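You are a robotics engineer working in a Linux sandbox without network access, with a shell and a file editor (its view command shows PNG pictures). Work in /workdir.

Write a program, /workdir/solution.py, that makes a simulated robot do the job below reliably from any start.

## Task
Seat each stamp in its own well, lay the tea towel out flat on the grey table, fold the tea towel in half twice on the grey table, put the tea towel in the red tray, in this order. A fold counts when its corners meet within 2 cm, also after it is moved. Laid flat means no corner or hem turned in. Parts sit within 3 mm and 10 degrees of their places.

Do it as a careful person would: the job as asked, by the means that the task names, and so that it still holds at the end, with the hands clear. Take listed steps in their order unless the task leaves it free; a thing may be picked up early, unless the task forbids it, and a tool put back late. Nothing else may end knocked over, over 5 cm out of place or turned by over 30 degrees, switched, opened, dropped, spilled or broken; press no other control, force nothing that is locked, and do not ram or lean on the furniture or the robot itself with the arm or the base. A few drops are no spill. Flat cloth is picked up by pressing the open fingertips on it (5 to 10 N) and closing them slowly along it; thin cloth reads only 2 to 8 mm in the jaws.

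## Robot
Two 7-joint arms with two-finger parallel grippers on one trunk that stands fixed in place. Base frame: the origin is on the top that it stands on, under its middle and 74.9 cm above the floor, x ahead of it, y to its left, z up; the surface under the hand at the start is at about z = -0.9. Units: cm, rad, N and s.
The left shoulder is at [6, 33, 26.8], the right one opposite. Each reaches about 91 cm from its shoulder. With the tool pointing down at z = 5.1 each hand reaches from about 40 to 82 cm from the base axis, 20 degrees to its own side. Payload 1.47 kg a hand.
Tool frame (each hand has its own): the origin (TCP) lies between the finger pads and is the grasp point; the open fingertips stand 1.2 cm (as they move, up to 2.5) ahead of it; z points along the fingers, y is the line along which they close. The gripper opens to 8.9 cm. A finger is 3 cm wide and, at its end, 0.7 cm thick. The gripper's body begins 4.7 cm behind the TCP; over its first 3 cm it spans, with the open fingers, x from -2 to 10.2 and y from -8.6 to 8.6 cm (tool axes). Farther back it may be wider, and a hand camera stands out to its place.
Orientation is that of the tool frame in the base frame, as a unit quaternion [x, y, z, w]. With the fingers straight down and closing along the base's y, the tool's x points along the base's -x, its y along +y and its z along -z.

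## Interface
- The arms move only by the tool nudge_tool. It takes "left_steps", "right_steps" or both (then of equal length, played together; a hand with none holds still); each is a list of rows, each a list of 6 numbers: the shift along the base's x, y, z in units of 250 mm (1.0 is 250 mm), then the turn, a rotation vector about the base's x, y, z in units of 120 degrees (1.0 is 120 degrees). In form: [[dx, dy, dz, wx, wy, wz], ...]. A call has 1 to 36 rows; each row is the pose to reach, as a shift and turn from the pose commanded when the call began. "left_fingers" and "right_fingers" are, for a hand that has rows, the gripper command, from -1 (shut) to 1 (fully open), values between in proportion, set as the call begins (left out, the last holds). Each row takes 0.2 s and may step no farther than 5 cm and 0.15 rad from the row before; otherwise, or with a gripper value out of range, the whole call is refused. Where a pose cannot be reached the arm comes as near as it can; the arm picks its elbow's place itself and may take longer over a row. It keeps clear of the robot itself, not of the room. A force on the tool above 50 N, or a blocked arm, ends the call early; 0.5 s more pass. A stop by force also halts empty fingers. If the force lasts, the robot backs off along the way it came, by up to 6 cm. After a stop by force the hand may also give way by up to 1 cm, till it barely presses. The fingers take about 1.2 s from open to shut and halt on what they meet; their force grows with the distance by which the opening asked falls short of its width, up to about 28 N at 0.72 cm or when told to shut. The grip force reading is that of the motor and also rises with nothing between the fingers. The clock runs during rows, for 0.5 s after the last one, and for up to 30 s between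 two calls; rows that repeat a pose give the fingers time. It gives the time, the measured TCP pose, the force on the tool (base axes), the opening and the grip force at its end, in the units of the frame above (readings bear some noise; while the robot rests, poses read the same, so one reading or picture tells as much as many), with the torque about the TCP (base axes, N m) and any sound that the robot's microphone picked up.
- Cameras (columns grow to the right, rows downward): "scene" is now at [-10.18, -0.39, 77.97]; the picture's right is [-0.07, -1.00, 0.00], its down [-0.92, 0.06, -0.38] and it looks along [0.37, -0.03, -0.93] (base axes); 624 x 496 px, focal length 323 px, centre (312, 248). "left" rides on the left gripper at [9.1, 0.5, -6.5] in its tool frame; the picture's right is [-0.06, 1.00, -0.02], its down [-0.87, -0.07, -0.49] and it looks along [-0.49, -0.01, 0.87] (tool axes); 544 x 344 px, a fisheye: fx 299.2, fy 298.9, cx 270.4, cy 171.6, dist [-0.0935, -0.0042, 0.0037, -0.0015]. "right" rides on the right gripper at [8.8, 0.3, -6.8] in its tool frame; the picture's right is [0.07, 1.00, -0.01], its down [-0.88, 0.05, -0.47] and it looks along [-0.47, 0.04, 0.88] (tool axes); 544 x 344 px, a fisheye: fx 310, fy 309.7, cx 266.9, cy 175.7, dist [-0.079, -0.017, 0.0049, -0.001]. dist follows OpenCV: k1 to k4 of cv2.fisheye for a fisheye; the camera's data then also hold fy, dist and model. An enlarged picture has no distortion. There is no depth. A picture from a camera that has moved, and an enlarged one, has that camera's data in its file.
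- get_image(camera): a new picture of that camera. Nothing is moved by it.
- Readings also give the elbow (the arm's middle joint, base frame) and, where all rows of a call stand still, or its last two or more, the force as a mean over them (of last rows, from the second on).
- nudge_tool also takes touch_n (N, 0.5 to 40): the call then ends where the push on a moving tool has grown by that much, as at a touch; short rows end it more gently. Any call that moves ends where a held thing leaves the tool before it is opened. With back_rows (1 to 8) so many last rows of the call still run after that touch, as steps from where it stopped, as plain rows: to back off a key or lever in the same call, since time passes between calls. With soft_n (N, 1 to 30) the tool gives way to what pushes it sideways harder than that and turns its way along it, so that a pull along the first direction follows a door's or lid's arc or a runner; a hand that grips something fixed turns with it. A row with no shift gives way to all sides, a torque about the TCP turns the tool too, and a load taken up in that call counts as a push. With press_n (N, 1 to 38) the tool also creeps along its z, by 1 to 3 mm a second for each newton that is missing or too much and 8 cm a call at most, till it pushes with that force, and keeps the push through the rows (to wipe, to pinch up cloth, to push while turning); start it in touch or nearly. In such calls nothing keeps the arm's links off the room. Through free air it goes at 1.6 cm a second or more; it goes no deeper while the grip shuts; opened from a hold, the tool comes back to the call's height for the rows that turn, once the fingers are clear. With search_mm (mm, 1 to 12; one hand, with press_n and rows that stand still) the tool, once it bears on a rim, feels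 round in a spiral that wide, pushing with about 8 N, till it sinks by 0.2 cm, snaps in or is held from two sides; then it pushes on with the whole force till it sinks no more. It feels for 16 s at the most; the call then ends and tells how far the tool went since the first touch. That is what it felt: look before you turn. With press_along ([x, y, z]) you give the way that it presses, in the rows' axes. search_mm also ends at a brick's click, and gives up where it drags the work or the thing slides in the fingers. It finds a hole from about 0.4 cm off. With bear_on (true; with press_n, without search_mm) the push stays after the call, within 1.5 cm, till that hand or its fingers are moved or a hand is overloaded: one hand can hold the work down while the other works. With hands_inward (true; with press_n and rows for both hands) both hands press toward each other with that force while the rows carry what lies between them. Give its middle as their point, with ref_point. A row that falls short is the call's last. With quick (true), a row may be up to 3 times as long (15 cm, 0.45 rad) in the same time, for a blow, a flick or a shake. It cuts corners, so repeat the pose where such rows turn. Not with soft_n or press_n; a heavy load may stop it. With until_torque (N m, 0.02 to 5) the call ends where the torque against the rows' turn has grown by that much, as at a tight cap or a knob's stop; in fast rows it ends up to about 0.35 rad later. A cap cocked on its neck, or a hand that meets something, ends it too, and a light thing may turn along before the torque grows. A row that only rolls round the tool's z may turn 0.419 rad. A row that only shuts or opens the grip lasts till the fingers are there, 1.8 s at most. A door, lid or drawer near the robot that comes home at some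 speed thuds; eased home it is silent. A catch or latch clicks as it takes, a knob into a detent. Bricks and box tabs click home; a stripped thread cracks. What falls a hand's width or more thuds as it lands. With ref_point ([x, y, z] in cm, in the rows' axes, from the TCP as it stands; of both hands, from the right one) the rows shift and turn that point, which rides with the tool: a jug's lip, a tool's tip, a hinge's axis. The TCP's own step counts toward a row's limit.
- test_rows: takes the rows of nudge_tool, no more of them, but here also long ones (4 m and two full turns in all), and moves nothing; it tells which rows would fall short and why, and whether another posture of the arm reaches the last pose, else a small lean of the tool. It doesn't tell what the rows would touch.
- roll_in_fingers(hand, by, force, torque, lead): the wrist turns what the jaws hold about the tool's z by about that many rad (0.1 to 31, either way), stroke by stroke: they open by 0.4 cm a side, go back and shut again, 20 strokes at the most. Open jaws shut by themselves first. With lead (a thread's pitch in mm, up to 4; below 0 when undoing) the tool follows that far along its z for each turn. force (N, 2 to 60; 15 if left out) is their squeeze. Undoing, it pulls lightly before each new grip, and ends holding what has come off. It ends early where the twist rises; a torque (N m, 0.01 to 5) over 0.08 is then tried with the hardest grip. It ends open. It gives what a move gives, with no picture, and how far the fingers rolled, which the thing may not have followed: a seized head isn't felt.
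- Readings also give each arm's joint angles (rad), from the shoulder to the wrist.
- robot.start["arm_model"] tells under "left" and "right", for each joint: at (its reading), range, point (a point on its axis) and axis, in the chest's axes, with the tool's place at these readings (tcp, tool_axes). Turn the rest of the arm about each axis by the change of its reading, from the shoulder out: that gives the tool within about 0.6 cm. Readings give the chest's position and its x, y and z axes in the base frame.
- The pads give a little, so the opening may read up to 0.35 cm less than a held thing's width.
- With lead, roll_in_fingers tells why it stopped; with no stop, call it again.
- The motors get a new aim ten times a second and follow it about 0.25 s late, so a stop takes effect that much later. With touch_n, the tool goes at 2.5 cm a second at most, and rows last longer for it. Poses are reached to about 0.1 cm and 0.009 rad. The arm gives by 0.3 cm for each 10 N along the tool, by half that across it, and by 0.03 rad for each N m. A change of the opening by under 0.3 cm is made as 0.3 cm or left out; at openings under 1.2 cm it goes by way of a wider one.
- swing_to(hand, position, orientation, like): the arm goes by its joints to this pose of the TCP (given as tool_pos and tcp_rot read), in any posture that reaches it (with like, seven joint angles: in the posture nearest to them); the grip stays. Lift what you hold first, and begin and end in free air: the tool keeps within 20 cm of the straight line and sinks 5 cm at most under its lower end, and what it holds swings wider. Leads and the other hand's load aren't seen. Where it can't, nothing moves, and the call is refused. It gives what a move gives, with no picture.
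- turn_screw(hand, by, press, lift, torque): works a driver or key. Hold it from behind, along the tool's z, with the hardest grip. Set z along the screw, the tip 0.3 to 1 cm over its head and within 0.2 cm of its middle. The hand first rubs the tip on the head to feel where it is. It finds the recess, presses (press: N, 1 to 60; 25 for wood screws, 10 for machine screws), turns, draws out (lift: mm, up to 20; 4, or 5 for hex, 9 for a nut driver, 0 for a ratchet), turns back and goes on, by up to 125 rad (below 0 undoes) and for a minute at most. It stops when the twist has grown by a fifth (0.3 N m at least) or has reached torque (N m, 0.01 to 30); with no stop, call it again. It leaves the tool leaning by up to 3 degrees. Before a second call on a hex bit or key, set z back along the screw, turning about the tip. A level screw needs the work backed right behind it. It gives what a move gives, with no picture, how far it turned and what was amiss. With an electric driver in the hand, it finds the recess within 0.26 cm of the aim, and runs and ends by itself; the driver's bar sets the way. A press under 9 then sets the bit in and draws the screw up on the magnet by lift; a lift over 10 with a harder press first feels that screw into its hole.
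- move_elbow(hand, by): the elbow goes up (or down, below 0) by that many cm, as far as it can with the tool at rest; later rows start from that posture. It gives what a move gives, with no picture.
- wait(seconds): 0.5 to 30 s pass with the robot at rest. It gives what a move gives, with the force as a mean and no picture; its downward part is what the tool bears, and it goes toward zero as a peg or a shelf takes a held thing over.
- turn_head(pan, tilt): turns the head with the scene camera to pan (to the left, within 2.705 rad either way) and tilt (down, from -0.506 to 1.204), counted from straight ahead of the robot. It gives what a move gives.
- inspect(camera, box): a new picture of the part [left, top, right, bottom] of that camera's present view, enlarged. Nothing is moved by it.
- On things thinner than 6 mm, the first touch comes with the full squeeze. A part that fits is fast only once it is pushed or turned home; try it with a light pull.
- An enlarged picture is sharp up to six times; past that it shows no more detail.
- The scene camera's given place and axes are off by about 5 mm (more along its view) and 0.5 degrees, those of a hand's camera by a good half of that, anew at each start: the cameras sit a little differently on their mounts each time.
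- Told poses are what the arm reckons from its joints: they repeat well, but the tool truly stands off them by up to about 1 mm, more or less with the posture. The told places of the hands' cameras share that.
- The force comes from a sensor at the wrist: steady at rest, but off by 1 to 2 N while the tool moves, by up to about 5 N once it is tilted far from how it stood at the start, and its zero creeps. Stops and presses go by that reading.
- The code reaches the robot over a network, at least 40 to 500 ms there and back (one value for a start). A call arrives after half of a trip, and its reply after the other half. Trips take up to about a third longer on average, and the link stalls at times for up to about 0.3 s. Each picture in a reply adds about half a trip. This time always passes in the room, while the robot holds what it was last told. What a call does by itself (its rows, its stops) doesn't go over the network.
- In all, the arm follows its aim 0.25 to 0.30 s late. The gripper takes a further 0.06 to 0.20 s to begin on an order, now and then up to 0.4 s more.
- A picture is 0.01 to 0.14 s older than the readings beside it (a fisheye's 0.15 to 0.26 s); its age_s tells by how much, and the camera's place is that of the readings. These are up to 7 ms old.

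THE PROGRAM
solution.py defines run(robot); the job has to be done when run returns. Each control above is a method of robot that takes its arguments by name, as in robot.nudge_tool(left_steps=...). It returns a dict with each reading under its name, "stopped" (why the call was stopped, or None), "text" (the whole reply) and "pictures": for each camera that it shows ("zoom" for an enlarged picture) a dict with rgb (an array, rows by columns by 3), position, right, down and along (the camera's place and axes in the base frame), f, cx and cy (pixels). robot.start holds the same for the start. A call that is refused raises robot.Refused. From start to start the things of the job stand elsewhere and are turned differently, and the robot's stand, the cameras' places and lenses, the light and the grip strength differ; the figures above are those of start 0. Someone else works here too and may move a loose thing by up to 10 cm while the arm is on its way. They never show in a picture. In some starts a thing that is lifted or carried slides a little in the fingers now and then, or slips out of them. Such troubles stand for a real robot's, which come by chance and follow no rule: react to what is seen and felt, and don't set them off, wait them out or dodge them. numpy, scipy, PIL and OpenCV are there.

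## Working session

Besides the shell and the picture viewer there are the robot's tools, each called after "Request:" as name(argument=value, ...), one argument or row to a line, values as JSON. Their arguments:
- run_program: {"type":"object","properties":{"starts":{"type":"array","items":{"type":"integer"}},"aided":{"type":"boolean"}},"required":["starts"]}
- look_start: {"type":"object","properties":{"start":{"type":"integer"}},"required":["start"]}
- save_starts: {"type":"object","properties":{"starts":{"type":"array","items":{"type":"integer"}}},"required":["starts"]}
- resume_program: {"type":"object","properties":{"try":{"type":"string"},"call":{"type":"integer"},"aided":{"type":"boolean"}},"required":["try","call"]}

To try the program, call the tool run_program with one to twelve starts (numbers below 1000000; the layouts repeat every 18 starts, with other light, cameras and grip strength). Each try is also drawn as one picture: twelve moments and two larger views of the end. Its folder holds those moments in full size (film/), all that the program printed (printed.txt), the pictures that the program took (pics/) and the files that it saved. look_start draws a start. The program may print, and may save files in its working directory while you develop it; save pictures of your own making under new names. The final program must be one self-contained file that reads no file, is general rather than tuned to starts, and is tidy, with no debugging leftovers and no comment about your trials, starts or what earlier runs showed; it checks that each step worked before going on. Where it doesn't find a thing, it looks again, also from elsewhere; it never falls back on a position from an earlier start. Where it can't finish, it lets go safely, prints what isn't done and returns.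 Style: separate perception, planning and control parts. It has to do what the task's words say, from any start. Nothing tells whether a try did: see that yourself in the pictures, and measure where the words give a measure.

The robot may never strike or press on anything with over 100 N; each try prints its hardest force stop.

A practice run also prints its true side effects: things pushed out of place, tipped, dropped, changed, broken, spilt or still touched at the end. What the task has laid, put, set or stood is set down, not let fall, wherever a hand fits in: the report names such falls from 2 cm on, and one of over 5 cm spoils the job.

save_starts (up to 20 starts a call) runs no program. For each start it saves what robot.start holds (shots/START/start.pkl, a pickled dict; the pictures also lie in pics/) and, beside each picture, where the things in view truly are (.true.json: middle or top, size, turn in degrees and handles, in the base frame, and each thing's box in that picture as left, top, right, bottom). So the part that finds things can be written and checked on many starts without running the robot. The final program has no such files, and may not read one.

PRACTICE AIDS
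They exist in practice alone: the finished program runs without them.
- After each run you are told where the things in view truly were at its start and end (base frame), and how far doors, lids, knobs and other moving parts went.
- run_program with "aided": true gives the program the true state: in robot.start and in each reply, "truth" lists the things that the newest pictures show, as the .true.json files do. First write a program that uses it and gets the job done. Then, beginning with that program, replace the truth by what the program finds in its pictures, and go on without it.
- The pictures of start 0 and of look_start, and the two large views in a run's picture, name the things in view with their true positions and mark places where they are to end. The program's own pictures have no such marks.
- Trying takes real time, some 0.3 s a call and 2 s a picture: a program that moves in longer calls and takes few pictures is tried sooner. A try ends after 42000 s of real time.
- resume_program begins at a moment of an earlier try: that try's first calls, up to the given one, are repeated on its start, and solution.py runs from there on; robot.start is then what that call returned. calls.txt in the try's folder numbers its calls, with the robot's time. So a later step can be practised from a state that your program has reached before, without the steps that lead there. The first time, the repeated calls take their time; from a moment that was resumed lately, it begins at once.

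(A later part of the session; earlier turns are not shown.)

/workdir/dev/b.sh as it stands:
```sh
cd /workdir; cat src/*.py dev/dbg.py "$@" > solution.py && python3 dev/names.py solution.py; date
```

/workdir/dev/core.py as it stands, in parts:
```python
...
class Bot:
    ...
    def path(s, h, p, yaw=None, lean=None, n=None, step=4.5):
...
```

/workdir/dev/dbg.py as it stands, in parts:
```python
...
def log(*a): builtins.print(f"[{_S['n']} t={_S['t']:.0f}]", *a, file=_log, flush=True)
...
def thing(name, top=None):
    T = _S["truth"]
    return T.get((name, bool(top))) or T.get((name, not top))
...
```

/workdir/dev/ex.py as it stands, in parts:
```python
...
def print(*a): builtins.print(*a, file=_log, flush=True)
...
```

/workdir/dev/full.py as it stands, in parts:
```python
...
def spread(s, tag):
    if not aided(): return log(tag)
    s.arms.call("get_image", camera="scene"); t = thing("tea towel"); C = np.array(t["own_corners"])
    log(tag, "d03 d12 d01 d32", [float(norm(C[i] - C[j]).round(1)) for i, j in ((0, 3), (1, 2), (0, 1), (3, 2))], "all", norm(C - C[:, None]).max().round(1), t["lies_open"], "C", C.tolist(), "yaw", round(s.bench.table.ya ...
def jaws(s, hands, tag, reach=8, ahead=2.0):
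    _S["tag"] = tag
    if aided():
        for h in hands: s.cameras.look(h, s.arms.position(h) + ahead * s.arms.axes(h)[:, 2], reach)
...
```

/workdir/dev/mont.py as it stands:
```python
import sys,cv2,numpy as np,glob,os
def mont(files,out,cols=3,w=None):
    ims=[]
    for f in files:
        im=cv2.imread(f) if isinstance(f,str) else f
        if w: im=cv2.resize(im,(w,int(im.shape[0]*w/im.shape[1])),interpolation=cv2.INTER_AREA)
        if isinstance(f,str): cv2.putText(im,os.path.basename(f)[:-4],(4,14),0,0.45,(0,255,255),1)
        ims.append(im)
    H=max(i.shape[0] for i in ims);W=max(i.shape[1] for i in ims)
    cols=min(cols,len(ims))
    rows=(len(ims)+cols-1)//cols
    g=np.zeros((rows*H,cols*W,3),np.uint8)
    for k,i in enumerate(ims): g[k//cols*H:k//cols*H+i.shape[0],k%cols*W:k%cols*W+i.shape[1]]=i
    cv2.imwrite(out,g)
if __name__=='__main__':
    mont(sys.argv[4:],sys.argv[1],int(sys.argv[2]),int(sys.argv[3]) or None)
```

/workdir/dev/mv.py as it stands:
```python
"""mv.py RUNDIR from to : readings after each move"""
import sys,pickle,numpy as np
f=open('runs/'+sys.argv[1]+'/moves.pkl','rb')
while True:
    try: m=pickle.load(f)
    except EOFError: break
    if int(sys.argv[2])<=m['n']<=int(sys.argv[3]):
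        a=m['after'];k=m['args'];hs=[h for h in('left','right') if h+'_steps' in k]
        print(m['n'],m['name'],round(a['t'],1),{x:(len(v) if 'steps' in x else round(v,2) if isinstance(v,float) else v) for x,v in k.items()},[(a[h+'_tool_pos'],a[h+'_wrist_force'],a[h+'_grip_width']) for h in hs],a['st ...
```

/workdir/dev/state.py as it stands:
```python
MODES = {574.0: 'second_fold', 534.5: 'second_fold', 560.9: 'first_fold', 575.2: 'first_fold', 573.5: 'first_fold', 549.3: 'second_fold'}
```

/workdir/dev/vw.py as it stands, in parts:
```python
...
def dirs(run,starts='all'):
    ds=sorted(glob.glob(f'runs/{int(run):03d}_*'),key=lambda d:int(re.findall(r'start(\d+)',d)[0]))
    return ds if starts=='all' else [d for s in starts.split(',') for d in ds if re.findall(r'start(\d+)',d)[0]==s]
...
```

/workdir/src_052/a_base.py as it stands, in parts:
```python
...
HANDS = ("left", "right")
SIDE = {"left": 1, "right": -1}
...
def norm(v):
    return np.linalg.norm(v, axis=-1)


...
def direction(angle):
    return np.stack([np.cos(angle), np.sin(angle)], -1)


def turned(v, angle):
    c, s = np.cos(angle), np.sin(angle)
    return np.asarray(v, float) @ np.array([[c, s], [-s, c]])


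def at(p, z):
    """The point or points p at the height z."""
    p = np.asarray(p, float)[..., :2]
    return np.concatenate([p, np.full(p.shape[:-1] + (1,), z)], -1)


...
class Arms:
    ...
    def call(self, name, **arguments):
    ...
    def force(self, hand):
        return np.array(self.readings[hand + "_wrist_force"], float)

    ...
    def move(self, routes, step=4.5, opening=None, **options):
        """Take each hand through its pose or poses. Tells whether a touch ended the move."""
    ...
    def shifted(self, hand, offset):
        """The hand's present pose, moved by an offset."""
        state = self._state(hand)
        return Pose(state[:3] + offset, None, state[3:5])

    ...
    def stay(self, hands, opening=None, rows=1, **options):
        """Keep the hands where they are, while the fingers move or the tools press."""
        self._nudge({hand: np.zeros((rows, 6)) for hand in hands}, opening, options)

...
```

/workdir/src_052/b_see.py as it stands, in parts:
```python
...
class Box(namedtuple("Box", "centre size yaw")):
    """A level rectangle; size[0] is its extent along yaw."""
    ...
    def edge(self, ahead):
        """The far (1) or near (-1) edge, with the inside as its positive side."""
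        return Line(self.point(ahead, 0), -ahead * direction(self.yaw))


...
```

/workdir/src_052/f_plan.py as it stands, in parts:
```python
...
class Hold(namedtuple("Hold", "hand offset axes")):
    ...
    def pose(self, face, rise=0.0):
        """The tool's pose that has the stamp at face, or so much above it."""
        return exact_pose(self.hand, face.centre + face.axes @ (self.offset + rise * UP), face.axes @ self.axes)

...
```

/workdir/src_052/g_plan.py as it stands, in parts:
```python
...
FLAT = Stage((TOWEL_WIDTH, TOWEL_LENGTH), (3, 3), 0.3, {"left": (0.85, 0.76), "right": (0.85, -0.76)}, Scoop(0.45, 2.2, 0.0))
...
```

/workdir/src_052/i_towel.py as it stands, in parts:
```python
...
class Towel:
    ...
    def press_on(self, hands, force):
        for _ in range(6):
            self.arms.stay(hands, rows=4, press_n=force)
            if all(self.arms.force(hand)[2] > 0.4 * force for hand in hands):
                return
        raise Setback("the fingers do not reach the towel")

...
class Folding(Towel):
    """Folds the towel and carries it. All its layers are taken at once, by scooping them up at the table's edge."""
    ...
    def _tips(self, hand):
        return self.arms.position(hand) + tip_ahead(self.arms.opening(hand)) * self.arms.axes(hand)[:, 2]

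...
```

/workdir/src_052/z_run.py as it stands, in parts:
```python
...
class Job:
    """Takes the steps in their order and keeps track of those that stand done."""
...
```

View /workdir/out/m.png

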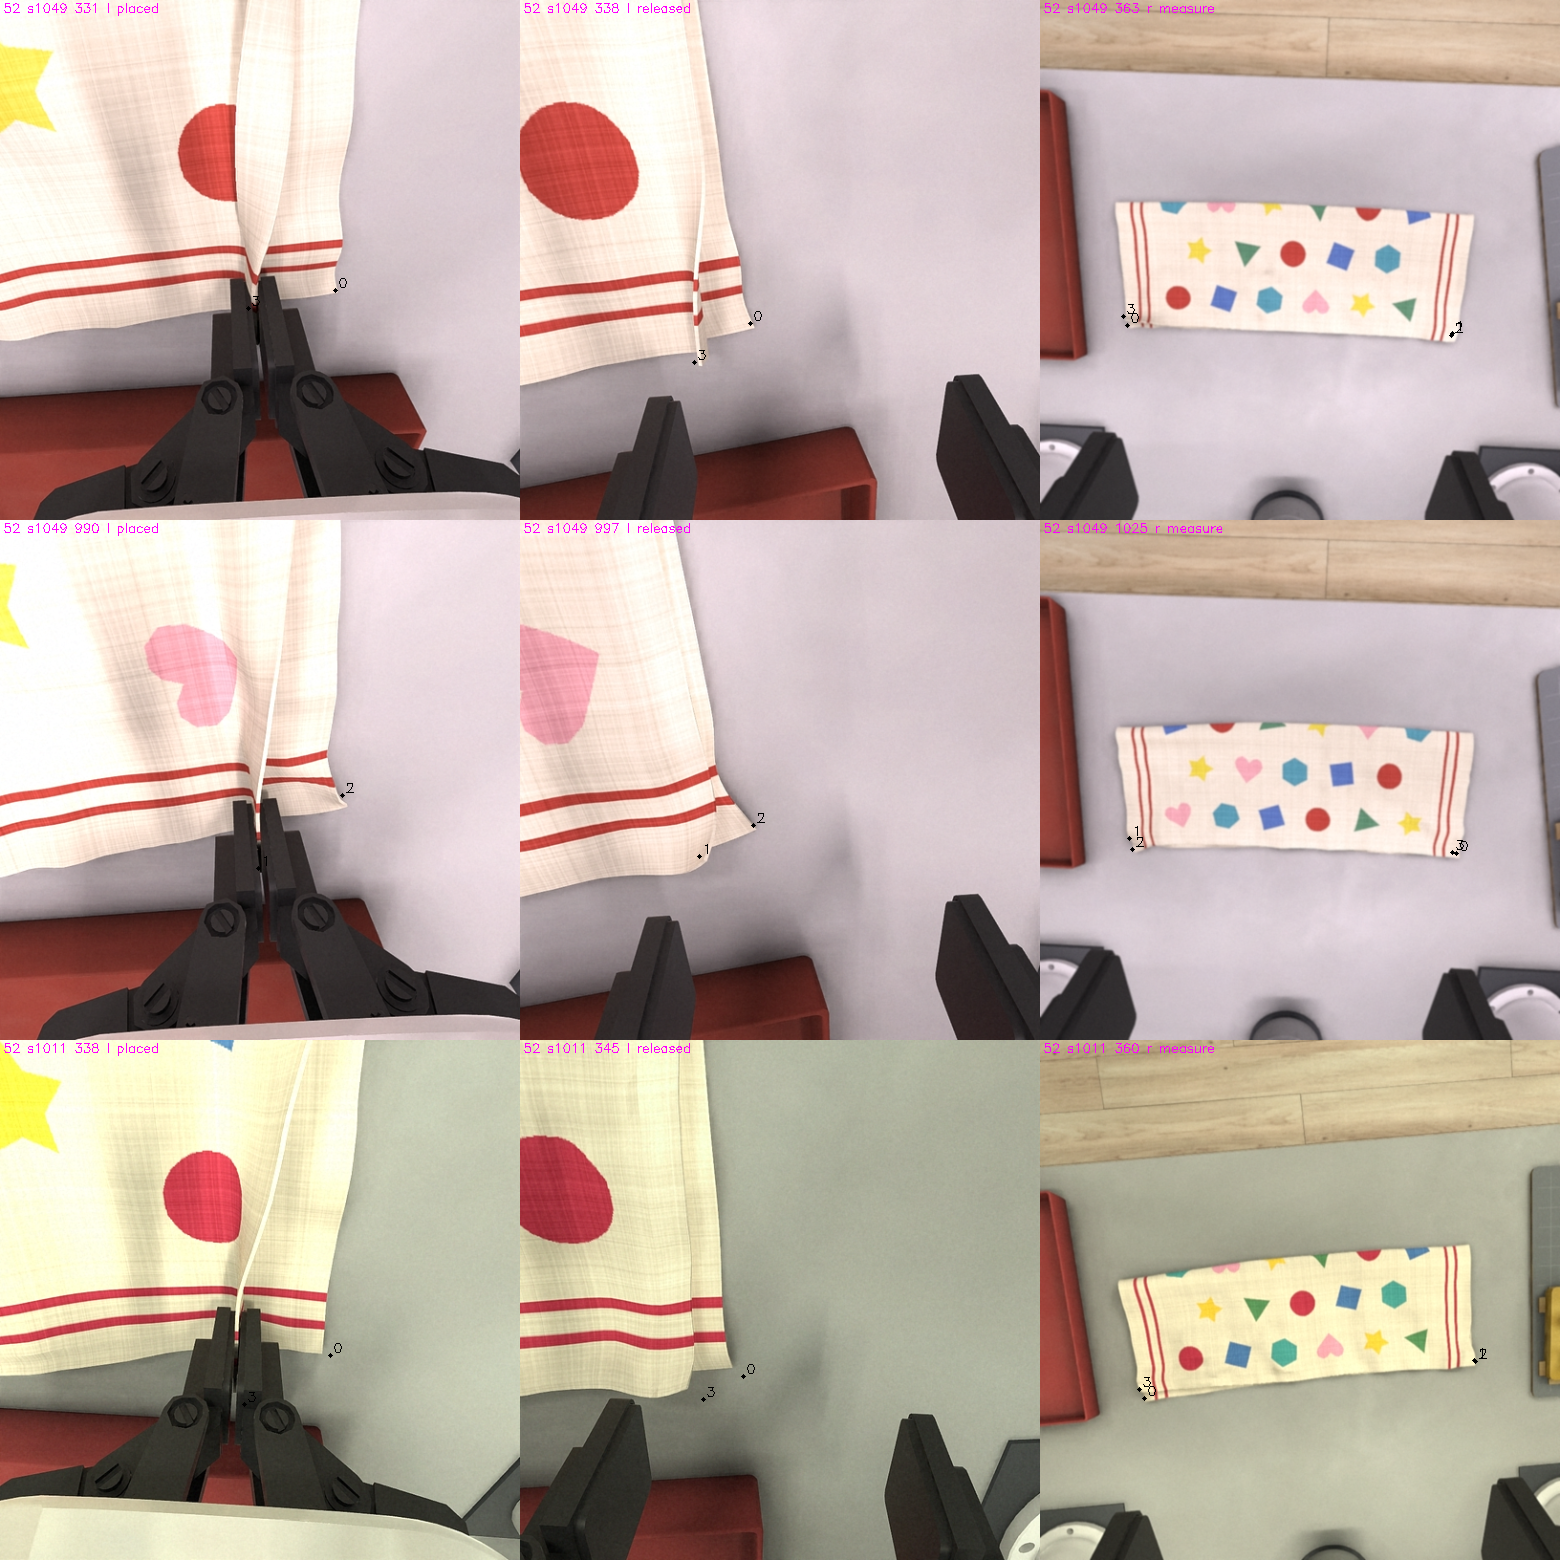

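```bash
cd /workdir && cat > dev/t57.py <<'E'
"""fold-1 lips: height after release and after laying, against who pinched that corner"""
import sys,re,numpy as np
sys.path.insert(0,'dev')
from vw import dirs
n=np.linalg.norm
for run in sys.argv[1:]:
  for D in dirs(run):
    s=re.findall(r'start(\d+)',D)[0]; P=[];st=9;S={}
    for l in open(D+'/log.txt'):
        tag=l.split('] ')[1].split()[0] if '] ' in l else ''
        if tag=='PINCH' and 'True' in l: P.append(l.split("('")[1][0])
        if tag=='BRUSH': S.setdefault('br',[]).append(l.split()[-1])
        if tag=='SPAN': S['br']=[]
        if tag=='FLAT': st=0
        if tag=='SCOOP': st+=1; S['H']=eval(l.split(tag)[1])
        if tag=='FEET': S['F']=eval(l.split(tag)[1])
        if ' C ' in l and st<=1: S[tag]=np.array(eval(l.split(' C ')[1].split(' yaw')[0])); z=float(l.split(' z ')[1])
        if tag=='FOLD1' and 'laid' in S:
            F=S['FLAT']; far=np.argsort(-F[:,0])[:2]; far=far[np.argsort(-F[far,1])]
            sp=lambda H:n(np.subtract(H[0][1],H[1][1]))
            print(run,s,'first',P[-3],'br',S['br'],*[f"{k[:4]} {(S[k][far,2]-z).round(1)}" for k in('FLAT','placed','released','laid','FOLD1')],'feet z',np.round([h[1][2]-z for h in S['F']],1),'span %.1f %.1f'%(sp(S['H']),sp(S['F'])),'C %.1f %.1f'%(n(np.subtract(*S['placed'][far])),n(np.subtract(*S['laid'][far]))))
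E
python3 dev/t57.py 041 052
```

```text
041 25 first l br ['3'] FLAT [0.1 0.4] plac [2.9 3.4] rele [0.4 0.4] laid [0.4 0.3] FOLD [0.4 0.3] feet z [1.1 1. ] span 41.2 40.9 C 42.3 41.5
041 29 first l br ['0', '3'] FLAT [0.8 0.2] plac [3.1 3. ] rele [0.2 0. ] laid [0.2 0. ] FOLD [0.2 0. ] feet z [1. 1.] span 41.4 40.9 C 41.6 41.7
041 41 first l br ['3'] FLAT [0.  0.2] plac [1.2 3.4] rele [1.8 0.1] laid [1.6 0.1] FOLD [1.6 0.1] feet z [1.2 1. ] span 40.9 41.2 C 42.5 42.0
041 47 first l br ['0', '3'] FLAT [0.9 0.5] plac [3.  2.9] rele [0.2 0.3] laid [0.2 0.3] FOLD [0.2 0.3] feet z [1. 1.] span 41.5 41.1 C 41.2 41.5
041 64 first l br ['3'] FLAT [0.1 0.4] plac [3.  3.7] rele [0.4 0.3] laid [0.3 0.2] FOLD [0.3 0.3] feet z [1. 1.] span 42.1 41.9 C 42.4 42.2
041 65 first l br ['0', '3', '3'] FLAT [1.1 0.6] plac [3.2 3.1] rele [0.3 1.8] laid [0.3 1.6] FOLD [0.3 1.7] feet z [1.  1.1] span 41.1 40.8 C 42.8 42.1
041 66 first l br [] FLAT [0.1 0.1] plac [3.2 3. ] rele [0.4 1.3] laid [0.3 1.1] FOLD [0.3 1.1] feet z [1. 1.] span 40.8 40.5 C 42.3 42.3
041 67 first l br [] FLAT [0.1 0.4] plac [3.3 2.8] rele [0.5 0.3] laid [0.4 0.3] FOLD [0.4 0.3] feet z [1. 1.] span 41.1 40.4 C 42.1 42.2
041 69 first l br ['3'] FLAT [0.1 0.3] plac [3.1 3.2] rele [0.3 0.7] laid [0.3 0.6] FOLD [0.3 0.6] feet z [1.1 1. ] span 41.8 41.1 C 42.7 42.3
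041 70 first l br ['3'] FLAT [0.1 0.4] plac [3.  2.9] rele [0.9 0.3] laid [0.8 0.3] FOLD [0.8 0.3] feet z [1.1 0.9] span 41.4 41.2 C 42.5 42.0
041 71 first l br ['3'] FLAT [0.2 0.4] plac [2.8 3.2] rele [0.4 0.2] laid [0.4 0.2] FOLD [0.4 0.2] feet z [1. 1.] span 41.8 41.3 C 42.7 42.3
052 1002 first l br [] FLAT [0.1 0.1] plac [3.1 2.8] rele [0.5 0.3] laid [0.5 0.3] FOLD [0.5 0.3] feet z [1. 1.] span 40.8 40.4 C 42.2 41.7
052 1010 first l br ['3'] FLAT [0.  0.5] plac [2.8 2.7] rele [0.7 0.2] laid [0.7 0.2] FOLD [0.7 0.2] feet z [1. 1.] span 40.9 40.8 C 42.7 42.0
052 1010 first r br [] FLAT [0. 0.] plac [2.5 2.5] rele [1.4 0.2] laid [1.4 0.2] FOLD [1.4 0.2] feet z [1. 1.] span 40.8 40.8 C 42.9 42.2
052 1011 first l br [] FLAT [0.1 0.1] plac [2.9 2.7] rele [2.1 1.4] laid [2.1 1.2] FOLD [2.1 1.2] feet z [1. 1.] span 39.7 40.0 C 42.4 41.8
052 1011 first r br [] FLAT [0.1 1.3] plac [2.8 3.3] rele [0.7 0.1] laid [0.5 0.1] FOLD [0.5 0.1] feet z [1. 1.] span 41.2 41.5 C 42.8 42.3
052 1012 first l br ['3'] FLAT [0.1 0.2] plac [3. 3.] rele [0.4 0.3] laid [0.4 0.2] FOLD [0.4 0.2] feet z [1.1 1. ] span 41.1 41.0 C 42.8 42.2
052 1012 first l br [] FLAT [0.3 0.1] plac [2.9 3. ] rele [0.1 0.3] laid [0.2 0.3] FOLD [0.2 0.3] feet z [1.1 1.1] span 40.6 40.8 C 43.3 42.4
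052 1014 first r br ['3'] FLAT [0.1 0.4] plac [3.2 3.8] rele [0.2 0.3] laid [0.2 0.2] FOLD [0.2 0.2] feet z [1. 1.] span 40.8 40.9 C 42.3 42.0
052 1021 first l br [] FLAT [0.1 0.1] plac [1.  2.8] rele [2.5 0.3] laid [1.9 0.3] FOLD [2.  0.3] feet z [1.1 0.9] span 40.2 40.6 C 42.5 42.2
052 1021 first r br ['3'] FLAT [0.1 1.1] plac [3.  3.5] rele [0.8 1. ] laid [0.7 0.7] FOLD [0.7 0.7] feet z [1. 1.] span 41.2 41.3 C 42.5 42.2
052 1035 first l br [] FLAT [0.1 0.1] plac [2.8 3.1] rele [1.  0.6] laid [0.9 0.5] FOLD [0.8 0.5] feet z [1. 1.] span 40.6 41.6 C 42.8 42.4
052 1035 first l br [] FLAT [0.1 0.1] plac [2.9 3. ] rele [2.2 1.1] laid [2.1 1.1] FOLD [2.1 1.1] feet z [1. 1.] span 41.4 41.9 C 43.0 42.0
052 1049 first l br [] FLAT [0.1 0.2] plac [1.1 3. ] rele [2.1 0.2] laid [1.8 0.2] FOLD [1.8 0.3] feet z [1.1 1. ] span 41.1 41.5 C 42.6 42.4
052 1049 first l br [] FLAT [0.1 0.1] plac [2.9 3.4] rele [2.5 0.9] laid [2.5 0.8] FOLD [2.4 0.8] feet z [1. 1.] span 41.5 42.1 C 43.0 41.8
052 1056 first l br [] FLAT [0.1 0.1] plac [2.9 2.7] rele [0.8 2.2] laid [0.8 1.7] FOLD [0.8 1.8] feet z [1. 1.] span 40.2 39.8 C 41.7 41.5
052 1056 first r br ['2'] FLAT [0.1 0.1] plac [3.5 3. ] rele [0.4 0.8] laid [0.4 0.7] FOLD [0.3 0.7] feet z [1. 1.] span 41.0 41.3 C 42.5 42.3
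052 1059 first l br [] FLAT [0.1 0.1] plac [3.2 3. ] rele [1.2 1.8] laid [1.2 1. ] FOLD [1.2 1. ] feet z [1. 1.] span 41.3 41.7 C 42.8 42.1
052 1096 first l br [] FLAT [0.1 0.1] plac [2.6 2.9] rele [1.5 1. ] laid [1. 1.] FOLD [1. 1.] feet z [1. 1.] span 41.0 40.5 C 41.3 41.5
```

```bash
cd /workdir && python3 - <<'E'
import re
def fn(path,name):
    s=open(path).read(); m=re.search(r'    def '+name+r'\(.*?(?=\n    def |\nclass |\n# ===)',s,re.S); return m.group(0)
import difflib
for name in('_fold','_scoop','_release','_lay_lip','sweep','shut_and_lift','_take_far_edge'):
    a,b=fn('runs/041_start64/solution.py',name),fn('runs/052_start1011/solution.py',name)
    for l in difflib.unified_diff(a.splitlines(),b.splitlines(),lineterm='',n=0):
        if not l.startswith(('@@','---','+++')): print(name,l[:200])
E
grep -n "^OFF_THE\|^FLAT\|^HALVED" runs/041_start64/solution.py; python3 dev/mv.py 052_start1011 322 358 | cut -c1-230; cat dev/e21.py dev/st.py
```

```text
_fold -        near.update({hand: (near[hand] + seen) / 2 for hand, seen in self._corners_seen(stage, near, -1).items()})
_fold +        for hand, seen in self._corners_seen(stage, near, -1).items():
_fold +            near[hand] += (seen - near[hand]) * (0.5, 0.9)      # the slanting view tells less about depth
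_fold -        swing(slice(10, None), 2.3 * give)
_fold +        swing(slice(10, None), 1.6 * give)
1241:FLAT = Stage((TOWEL_WIDTH, TOWEL_LENGTH), (3, 3), 0.3, {"left": (0.85, 0.76), "right": (0.85, -0.76)}, Scoop(0.45, 2.2, 0.0))
1242:HALVED = Stage((TOWEL_LENGTH, TOWEL_WIDTH / 2), (2.6, 1.5), 0.6, {"left": (0.78, 0), "right": (-0.78, 0)}, Scoop(0.48, 2.4, 0.12))
1247:OFF_THE_FOLD = ((-1.6, 0.7, 0.15), (-4.5, 1.1, 0.25), (-4.5, 5.0, 0.15))
1248:OFF_THE_LOAD = ((1.6, 1.1, -0.2), (5.8, 1.2, -0.2), (5.8, 5.4, -0.2))
322 nudge_tool 564.0 {'left_steps': 1, 'right_steps': 1, 'left_fingers': -0.51, 'right_fingers': -0.51, 'press_n': 5} [([57.88, 20.03, 1.56], [-3.6, -1.1, 20.4], 2.46), ([58.69, -19.25, 1.52], [-5.1, 0.5, 21.0], 2.46)] 
323 nudge_tool 565.6 {'left_steps': 1, 'right_steps': 1, 'left_fingers': -0.72, 'right_fingers': -0.72, 'press_n': 5} [([57.91, 20.05, 1.79], [-2.7, -1.3, 17.4], 1.4), ([58.74, -19.25, 1.76], [-4.5, 0.1, 17.5], 1.44)] 
324 nudge_tool 567.2 {'left_steps': 1, 'right_steps': 1, 'left_fingers': -1.0, 'right_fingers': -1.0} [([57.87, 20.07, 1.97], [-2.6, -0.6, 15.1], 0.62), ([58.8, -19.26, 1.93], [-3.3, 0.3, 15.0], 0.62)] 
325 nudge_tool 568.4 {'left_steps': 2, 'right_steps': 2, 'left_fingers': -1.0, 'right_fingers': -1.0} [([57.87, 20.07, 1.97], [-2.6, -0.6, 15.1], 0.62), ([58.8, -19.26, 1.93], [-3.4, 0.1, 14.8], 0.62)] 
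326 nudge_tool 570.2 {'left_steps': 2, 'right_steps': 2} [([57.68, 20.24, 2.68], [-0.4, -0.6, 2.5], 0.23), ([58.65, -19.44, 2.67], [-1.0, -0.1, 2.7], 0.2)] 
328 nudge_tool 573.3 {'left_steps': 13, 'right_steps': 13, 'touch_n': 1.8} [([57.67, 20.88, 2.74], [0.4, -1.0, 2.4], 0.2), ([58.61, -20.05, 2.7], [-0.6, 1.4, 1.7], 0.2)] stopped in row 9 (right hand): the force on the tool changed
329 nudge_tool 577.6 {'left_steps': 17, 'right_steps': 17} [([37.2, 20.66, 9.1], [0.1, -0.2, 0.5], 0.2), ([38.01, -19.8, 9.06], [-0.3, 0.1, -0.2], 0.2)] 
330 wait 578.9 {'seconds': 0.5} [] 
332 wait 580.6 {'seconds': 0.5} [] 
334 nudge_tool 582.7 {'left_steps': 4, 'right_steps': 4} [([32.56, 21.03, 4.87], [-0.1, -0.4, 0.7], 0.2), ([32.96, -19.55, 4.94], [-0.7, -0.2, -0.5], 0.2)] 
335 nudge_tool 583.9 {'left_steps': 2, 'right_steps': 2} [([30.87, 20.76, 3.34], [0.1, -0.6, 0.9], 0.2), ([31.28, -19.27, 3.37], [-0.2, 0.0, 0.9], 0.2)] 
337 wait 585.7 {'seconds': 0.5} [] 
339 wait 587.4 {'seconds': 0.5} [] 
341 nudge_tool 589.6 {'left_steps': 1, 'right_steps': 1, 'left_fingers': -0.44, 'right_fingers': -0.44} [([30.88, 20.78, 3.35], [-0.1, -0.5, 0.7], 2.54), ([31.3, -19.28, 3.37], [-0.6, 0.1, -0.2], 2.5)] 
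342 nudge_tool 592.3 {'left_steps': 9, 'right_steps': 9, 'left_fingers': 0.46, 'right_fingers': 0.46} [([26.65, 20.65, 7.74], [-0.3, -0.3, 0.3], 6.51), ([26.95, -19.4, 7.76], [-0.5, -0.1, -0.3], 6.47)] 
344 wait 594.0 {'seconds': 0.5} [] 
346 wait 595.7 {'seconds': 0.5} [] 
348 nudge_tool 598.6 {'left_steps': 4, 'right_steps': 4, 'left_fingers': -0.72, 'right_fingers': -0.72} [([33.97, 21.2, 7.87], [0.0, -0.4, 0.7], 1.21), ([34.54, -19.56, 7.9], [-0.5, 0.1, -0.3], 1.21)] 
349 nudge_tool 601.0 {'left_steps': 4, 'right_steps': 4, 'left_fingers': -0.72, 'right_fingers': -0.72} [([34.13, 21.17, 3.09], [0.1, -0.5, 0.6], 1.21), ([34.54, -19.49, 3.15], [-0.1, 0.1, -0.4], 1.21)] 
350 nudge_tool 602.7 {'left_steps': 4, 'right_steps': 4, 'press_n': 4} [([34.18, 21.16, 2.63], [-0.1, -0.1, 2.9], 1.21), ([34.51, -19.46, 2.63], [-1.2, -0.2, 3.7], 1.21)] 
351 nudge_tool 604.1 {'left_steps': 3, 'right_steps': 3, 'left_fingers': -0.36, 'right_fingers': -0.36, 'press_n': 4} [([33.43, 21.09, 2.68], [0.9, -0.3, 3.2], 2.81), ([33.79, -19.44, 2.67], [0.3, -0.2, 3.0], 2.81)] 
352 nudge_tool 605.5 {'left_steps': 3, 'right_steps': 3, 'left_fingers': 0.0, 'right_fingers': 0.0, 'press_n': 4} [([32.57, 21.1, 2.63], [0.4, -0.8, 2.7], 4.41), ([32.93, -19.47, 2.63], [0.6, -0.1, 2.7], 4.45)] 
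353 nudge_tool 607.0 {'left_steps': 3, 'right_steps': 3, 'left_fingers': 0.36, 'right_fingers': 0.36, 'press_n': 4} [([31.71, 21.1, 2.59], [0.2, -0.3, 0.3], 6.01), ([32.08, -19.54, 2.49], [-0.2, -0.1, 0.1], 6.04)] 
354 nudge_tool 608.6 {'left_steps': 4, 'right_steps': 4} [([31.73, 21.08, 9.58], [0.1, -0.6, 0.6], 6.01), ([31.99, -19.57, 9.47], [-0.6, 0.2, -0.3], 6.04)] 
356 nudge_tool 612.8 {'left_steps': 15, 'right_steps': 15} [([44.34, 28.97, 22.06], [-0.1, -0.5, 0.2], 6.01), ([44.42, -28.71, 22.09], [-0.4, -0.1, -0.6], 6.04)] 
357 nudge_tool 614.1 {'left_steps': 2, 'right_steps': 2} [([46.01, 29.98, 23.73], [-0.2, -0.4, 0.4], 6.01), ([46.07, -29.99, 23.73], [-0.3, 0.0, -0.1], 6.04)] 
358 nudge_tool 616.7 {'right_steps': 9, 'right_fingers': 1.0} [([30.16, 0.04, 42.33], [-0.5, 0.0, -0.5], 8.89)] 
# resumed from a flat towel
def run(robot):
    _S["pics"] = True
    try:
        j = Job(robot); b = j.bench
        if STATE:
            t, bo, b.z, b.cameras.errors, b.cameras.greys = pickle.loads(STATE); b.table, b.board = Box(*t), Box(*bo); b.arms.wall = b.table.edge(-1)
        else: b.get_to_know(); save_state(b)
        j.tray.find(); f = Folding(b, j.tray); sheet = f.measure()
        for step in (f.first_fold, f.second_fold, f.put_in_tray)[FIRST:]:
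            if step == f.put_in_tray: sheet = QUARTERED.facing(sheet)
            sheet = step(sheet)
        log("END")
    except Exception as e: log("END", repr(e), traceback.format_exc()[-700:] if not isinstance(e, Setback) else "")
"""st.py RUNDIR|- FIRST -> dev/state.py"""
import sys
open('dev/state.py','w').write(f"STATE = {open(sys.argv[1]+'/state.pkl','rb').read() if sys.argv[1]!='-' else None!r}\nFIRST = {sys.argv[2]}\n")
```

```bash
cd /workdir && grep -n "FEET\|TABLE" runs/052_start1011/log.txt | head -3 | cut -c1-200; cat > dev/e30.py <<'E'
# resumed after the release of fold 1: ways to lay a standing lip
def run(robot):
    try:
        j = Job(robot); b = j.bench; arms = b.arms
        t, bo, b.z, b.cameras.errors, b.cameras.greys = pickle.loads(STATE); b.table, b.board = Box(*t), Box(*bo); b.arms.wall = b.table.edge(-1)
        f = Folding(b, j.tray); yaw = b.table.yaw; scoop = FLAT.scoop
        feet = {h: f._tips(h) + at(4.5 * direction(yaw), -5.0) for h in HANDS}
        def show(tag, pics=False):
            arms.call("get_image", camera="scene"); C = np.array(thing("tea towel")["own_corners"])
            print(tag, [[np.r_[turned((c - feet[h])[:2], -yaw), c[2] - b.z].round(1).tolist() for c in C if norm(c - feet[h]) < 8] for h in HANDS], [round(arms.force(h)[2], 1) for h in HANDS])
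            if pics: jaws(f, HANDS, tag, 6, 4)
        def put(forward, out, opening=1.25, lean=0.0):
            for up, step in ((4.5, 3), (-0.2, 1.5)):
                arms.move({h: scoop.pose(h, feet[h] + at(turned((forward, out * SIDE[h]), yaw), up), yaw, lean) for h in HANDS}, step, opening)
        def slide(forward, out, up=0.0, step=0.5, **k):
            arms.move({h: arms.shifted(h, at(turned((forward, out * SIDE[h]), yaw), up)) for h in HANDS}, step, **k)
        def T1():
            put(3.0, 0.3); slide(-3.8, 0, 0.1); show("over"); f.press_on(HANDS, 20); arms.stay(HANDS, rows=10, press_n=20); show("pressed", True)
            slide(0, 0, 4, 2); show("T1", True)
        def T2():
            put(3.0, 0.0); slide(-3.8, 0, 0.1); f.press_on(HANDS, 4); slide(0, 3.2, press_n=4); show("slid")
            slide(0, 0, 4, 2); show("T2", True)
        def T3():
            put(3.0, -7.0); slide(-3.8, 0, 0.1); f.press_on(HANDS, 2); slide(0, 10.2, step=1, press_n=2); show("slid")
            slide(0, 0, 4, 2); show("T3", True)
        def T4():
            put(3.0, 0.0, 0.3); slide(-4.6, 0, 0.1); f.press_on(HANDS, 4); slide(0, 0.7, step=0.2, press_n=4); show("slid")
            slide(0, 0, 4, 2); show("T4", True)
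        def T5():
            put(3.0, 0.3, 0.3); slide(-4.2, 0, 0.1); f.press_on(HANDS, 4); slide(-1.0, 0, step=0.3, press_n=4); show("slid")
            slide(0, 0, 4, 2); show("T5", True)
        show("start", True)
        for name in FIRST.split(): locals()[name]()
    except Exception as e: print("END", repr(e), traceback.format_exc()[-500:])
E
python3 dev/st.py runs/052_start1011 '"T1 T4 T2 T3"'; sh dev/b.sh dev/full.py dev/state.py dev/e30.py
```

```text
1:[14 t=22] TABLE -0.21 Box(centre=array([16.25, -1.87]), size=array([ 79.  , 134.15]), yaw=np.float64(0.022000000000000297))
40:[335 t=584] FEET [('l', [30.87, 20.75, 0.79], 0.2, 8.9), ('r', [31.27, -19.28, 0.82], 0.2, 27.9)]
117:[783 t=1384] FEET [('l', [30.87, 19.9, 0.79], 0.2, 27.8), ('r', [31.27, -21.64, 0.76], 0.2, 28.0)]
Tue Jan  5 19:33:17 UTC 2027
```

Request:
resume_program(
  try="052_start1011",
  call=346,
  aided=true,
)

```text
start 1011: the program ran to its end; ended at 656 s after 51 calls; force stops 0; side effects: gift tray was pushed out of place; picture: runs/053_start1011/film.png
truly, at the start (base frame, cm): yellow star stamp middle [42.0, -31.4, 2.3], turned 24.0 degrees; green triangle stamp middle [45.5, -36.9, 2.3], turned -91.0 degrees; red round stamp middle [42.4, -50.4, 2.0], turned -88.0 degrees; blue square stamp middle [41.7, -42.7, 2.3], turned 169.0 degrees; teal hexagon stamp middle [51.8, -30.4, 2.3], turned -17.0 degrees; pink heart stamp middle [49.0, -47.4, 2.3], turned 177.0 degrees; tea towel middle [38.0, -3.7, 1.7], its own corners [[25.7, -9.8, -0.1], [41.3, -8.3, -0.1], [44.9, 5.1, -0.1], [31.4, 1.8, 0.3]], 26% lying open; grey table top [17.4, -5.0, -0.2], turned -89.0 degrees; red tray top [36.5, 29.9, 0.2], turned -86.0 degrees; grey project board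 middle [38.0, -38.6, 0.3], turned 89.0 degrees; wooden stamp holder middle [31.7, -38.5, 1.3], turned 89.0 degrees; red tray middle [36.5, 29.9, 1.3], turned 94.0 degrees
truly, at the end (base frame, cm): yellow star stamp middle [28.8, -43.9, 3.0], turned 17.0 degrees; green triangle stamp middle [29.3, -38.1, 3.0], turned -31.0 degrees; red round stamp middle [29.1, -33.1, 3.0], turned -91.0 degrees; blue square stamp middle [34.3, -44.1, 3.2], turned 179.0 degrees; teal hexagon stamp middle [34.3, -38.6, 3.2], turned -29.0 degrees; pink heart stamp middle [34.6, -33.2, 3.2], turned 89.0 degrees; tea towel middle [35.5, 0.9, 0.1], its own corners [[27.1, 22.3, -0.1], [28.9, -21.0, -0.1], [28.7, -21.2, 0.8], [28.2, 21.8, 1.8]], 49% lying open; grey table top [17.4, -5.0, -0.2], turned -89.0 degrees; wooden stamp holder middle [31.8, -38.6, 1.3], turned 89.0 degrees; grey project board middle [38.0, -38.7, 0.3], turned 89.0 degrees; red tray middle [39.2, 39.5, 1.3], turned 91.0 degrees
start [[[-3.7, 1.3, 0.1], [-2.3, 0.8, 2.1]], [[-2.4, -1.2, 0.1], [-2.5, -0.9, 1.4]]] [np.float64(0.4), np.float64(-0.1)]
over [[[-3.7, 1.3, 0.1], [-2.4, 1.2, 0.9]], [[-2.4, -1.2, 0.1], [-2.6, -0.9, 0.6]]] [np.float64(0.5), np.float64(-0.3)]
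pressed [[[-3.1, 1.2, 0.0], [-2.1, 0.9, 0.1]], [[-1.9, -1.1, 0.0], [-2.1, -0.7, 0.1]]] [np.float64(31.8), np.float64(36.7)]
T1 [[[-3.8, 1.1, 0.1], [-2.3, 0.7, 2.0]], [[-2.4, -1.1, 0.2], [-2.5, -0.8, 1.1]]] [np.float64(0.2), np.float64(-0.2)]
slid [[[-3.6, 1.8, 0.1], [-2.3, 1.6, 0.2]], [[-2.3, -1.7, 0.0], [-2.4, -1.4, 0.1]]] [np.float64(3.1), np.float64(4.7)]
T4 [[[-3.6, 1.6, 0.1], [-2.3, 1.1, 1.9]], [[-2.3, -1.6, 0.1], [-2.4, -1.3, 0.9]]] [np.float64(0.4), np.float64(-0.8)]
slid [[[-3.5, 1.9, 0.1], [-2.7, 1.8, 0.2]], [[-2.2, -2.1, 0.0], [-2.3, -2.4, 0.1]]] [np.float64(3.5), np.float64(2.5)]
T2 [[[-3.7, 1.6, 0.1], [-2.7, 1.1, 2.0]], [[-2.3, -1.7, 0.1], [-2.5, -1.9, 1.0]]] [np.float64(0.5), np.float64(-0.6)]
END Setback('the hands would meet') SIDE[h]), yaw), up), yaw, lean) for h in HANDS}, step, opening)
    ~~~~~~~~~^^^^^^^^^^^^^^^^^^^^^^^^^^^^^^^^^^^^^^^^^^^^^^^^^^^^^^^^^^^^^^^^^^^^^^^^^^^^^^^^^^^^^^^^^^^^^^^^^^^^^^^^^^^^^^^^^^^^^^
  File "solution.py", line 2208, in _move
    s = _move0(self, routes, *a, **k)
  File "solution.py", line 287, in move
    self._mind_hands(rows)
    ~~~~~~~~~~~~~~~~^^^^^^
  File "solution.py", line 281, in _mind_hands
    raise Setback("the hands would meet")
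<run_path>.Setback: the hands would meet
```

```bash
cd /workdir && python3 dev/vw.py 53 1011 '.' 4 400
```

```text
10
```

View /workdir/out/m.png

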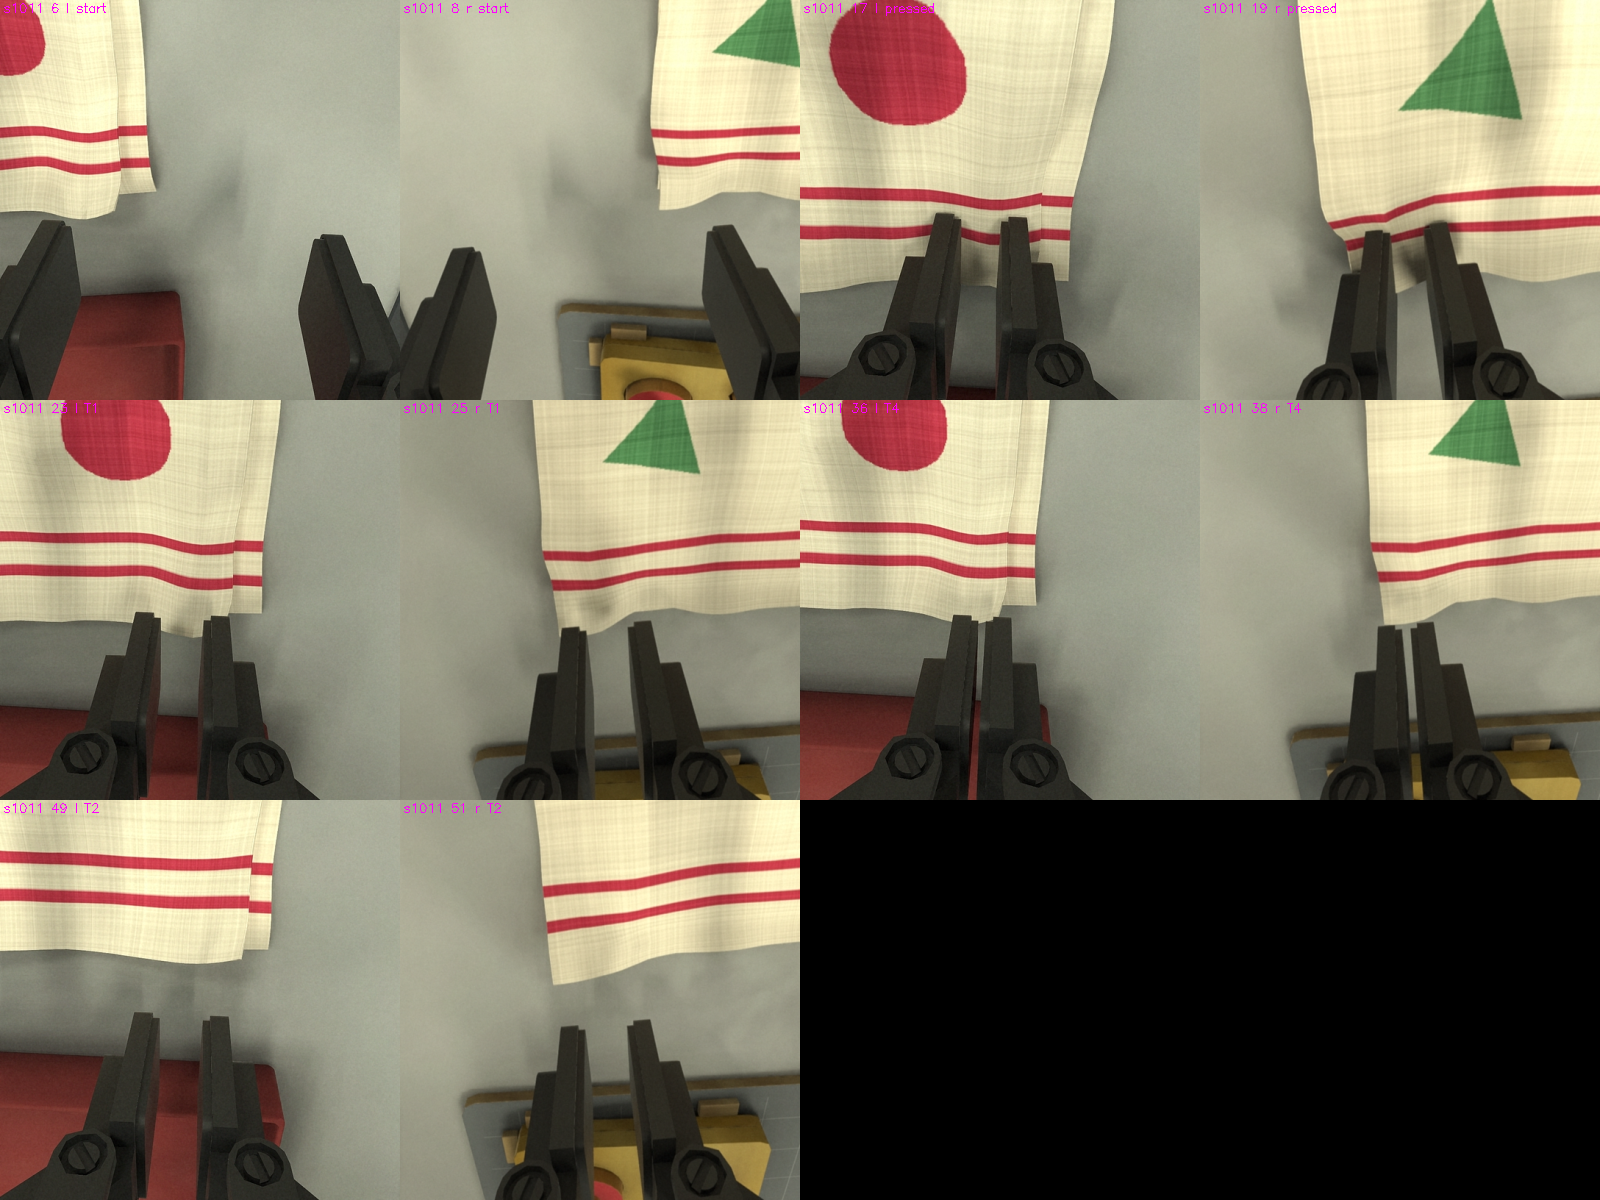

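```bash
cd /workdir; cat > dev/t58.py <<'E'
"""fold 2 and load, corners in layer order A B (bottom) C D (top), relative to the left fingertips at landing"""
import sys,re,numpy as np
sys.path.insert(0,'dev')
from vw import dirs
n=np.linalg.norm
def T(v,a): c,s=np.cos(-a),np.sin(-a); v=np.array(v); return np.stack([v[...,0]*c-v[...,1]*s,v[...,0]*s+v[...,1]*c,v[...,2]],-1)
f=lambda a:' '.join('%4.1f'%v for v in a)
def passes(runs):
  for run in runs:
    for D in dirs(run):
      s=re.findall(r'start(\d+)',D)[0]; st=0;S=None
      for l in open(D+'/log.txt'):
        tag=l.split('] ')[1].split()[0] if '] ' in l else ''
        if tag=='FLAT':
            if S: yield S
            st=0;S={'id':f'{run}:{s:>4}'}
        if S is None: continue
        if tag=='SCOOP': st=1+('FOLD1' in S)+('FOLD2' in S)
        if tag in('SCOOP','FEET'): S[tag,st]=eval(l.split(tag)[1]); S['n',tag,st]=int(l[1:].split()[0])
        if tag=='SHEET': sheet=np.array(eval(l.split('SHEET ')[1].split(' sides')[0]))
        if ' C ' in l:
            C=np.array(eval(l.split(' C ')[1].split(' yaw')[0])); S[tag if tag.isupper() else (tag,st)]=C; S['yaw']=float(l.split(' yaw ')[1].split()[0]); S['z']=float(l.split(' z ')[1]); S['sheet',tag,st]=sheet
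      if S: yield S
def order(S):
    far=set(np.argsort(-S['FLAT'][:,0])[:2]); held=set(np.argsort(-S['scooped',2][:,0])[:2]); al=set(range(4))
    return [list(x)[0] for x in(al-far-held,far-held,far&held,held-far)]
if __name__=='__main__':
  print('id | lip C D | placed x: A B | rel x: A B C D | laid x A B C D | y placed A B C D | y laid | z laid')
  for S in passes(sys.argv[1:]):
    if ('laid',2) not in S: continue
    o=order(S); tip=np.array(S['FEET',2][0][1]); P,R,L=(T(S[k,2][o]-tip,S['yaw']) for k in('placed','released','laid'))
    print(S['id'],'|',f(P[2:,2]),'|',f(P[:2,0]),'|',f(R[:,0]),'|',f(L[:,0]),'| y',f(P[:,1]),'|',f(L[:,1]),'| z',f(S['laid',2][o,2]-S['z']),'| %.1f'%n(L-L[:,None],axis=-1).max())
E
python3 dev/t58.py 041 052
```

```text
id | lip C D | placed x: A B | rel x: A B C D | laid x A B C D | y placed A B C D | y laid | z laidTraceback (most recent call last):
  File "/workdir/dev/t58.py", line 29, in <module>
    for S in passes(sys.argv[1:]):
             ~~~~~~^^^^^^^^^^^^^^
  File "/workdir/dev/t58.py", line 22, in passes
    C=np.array(eval(l.split(' C ')[1].split(' yaw')[0])); S[tag if tag.isupper() else (tag,st)]=C; S['yaw']=float(l.split(' yaw ')[1].split()[0]); S['z']=float(l.split(' z ')[1]); S['sheet',tag,st]=sheet
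                                                                                                                                                                                                      ^^^^^
UnboundLocalError: cannot access local variable 'sheet' where it is not associated with a value
```

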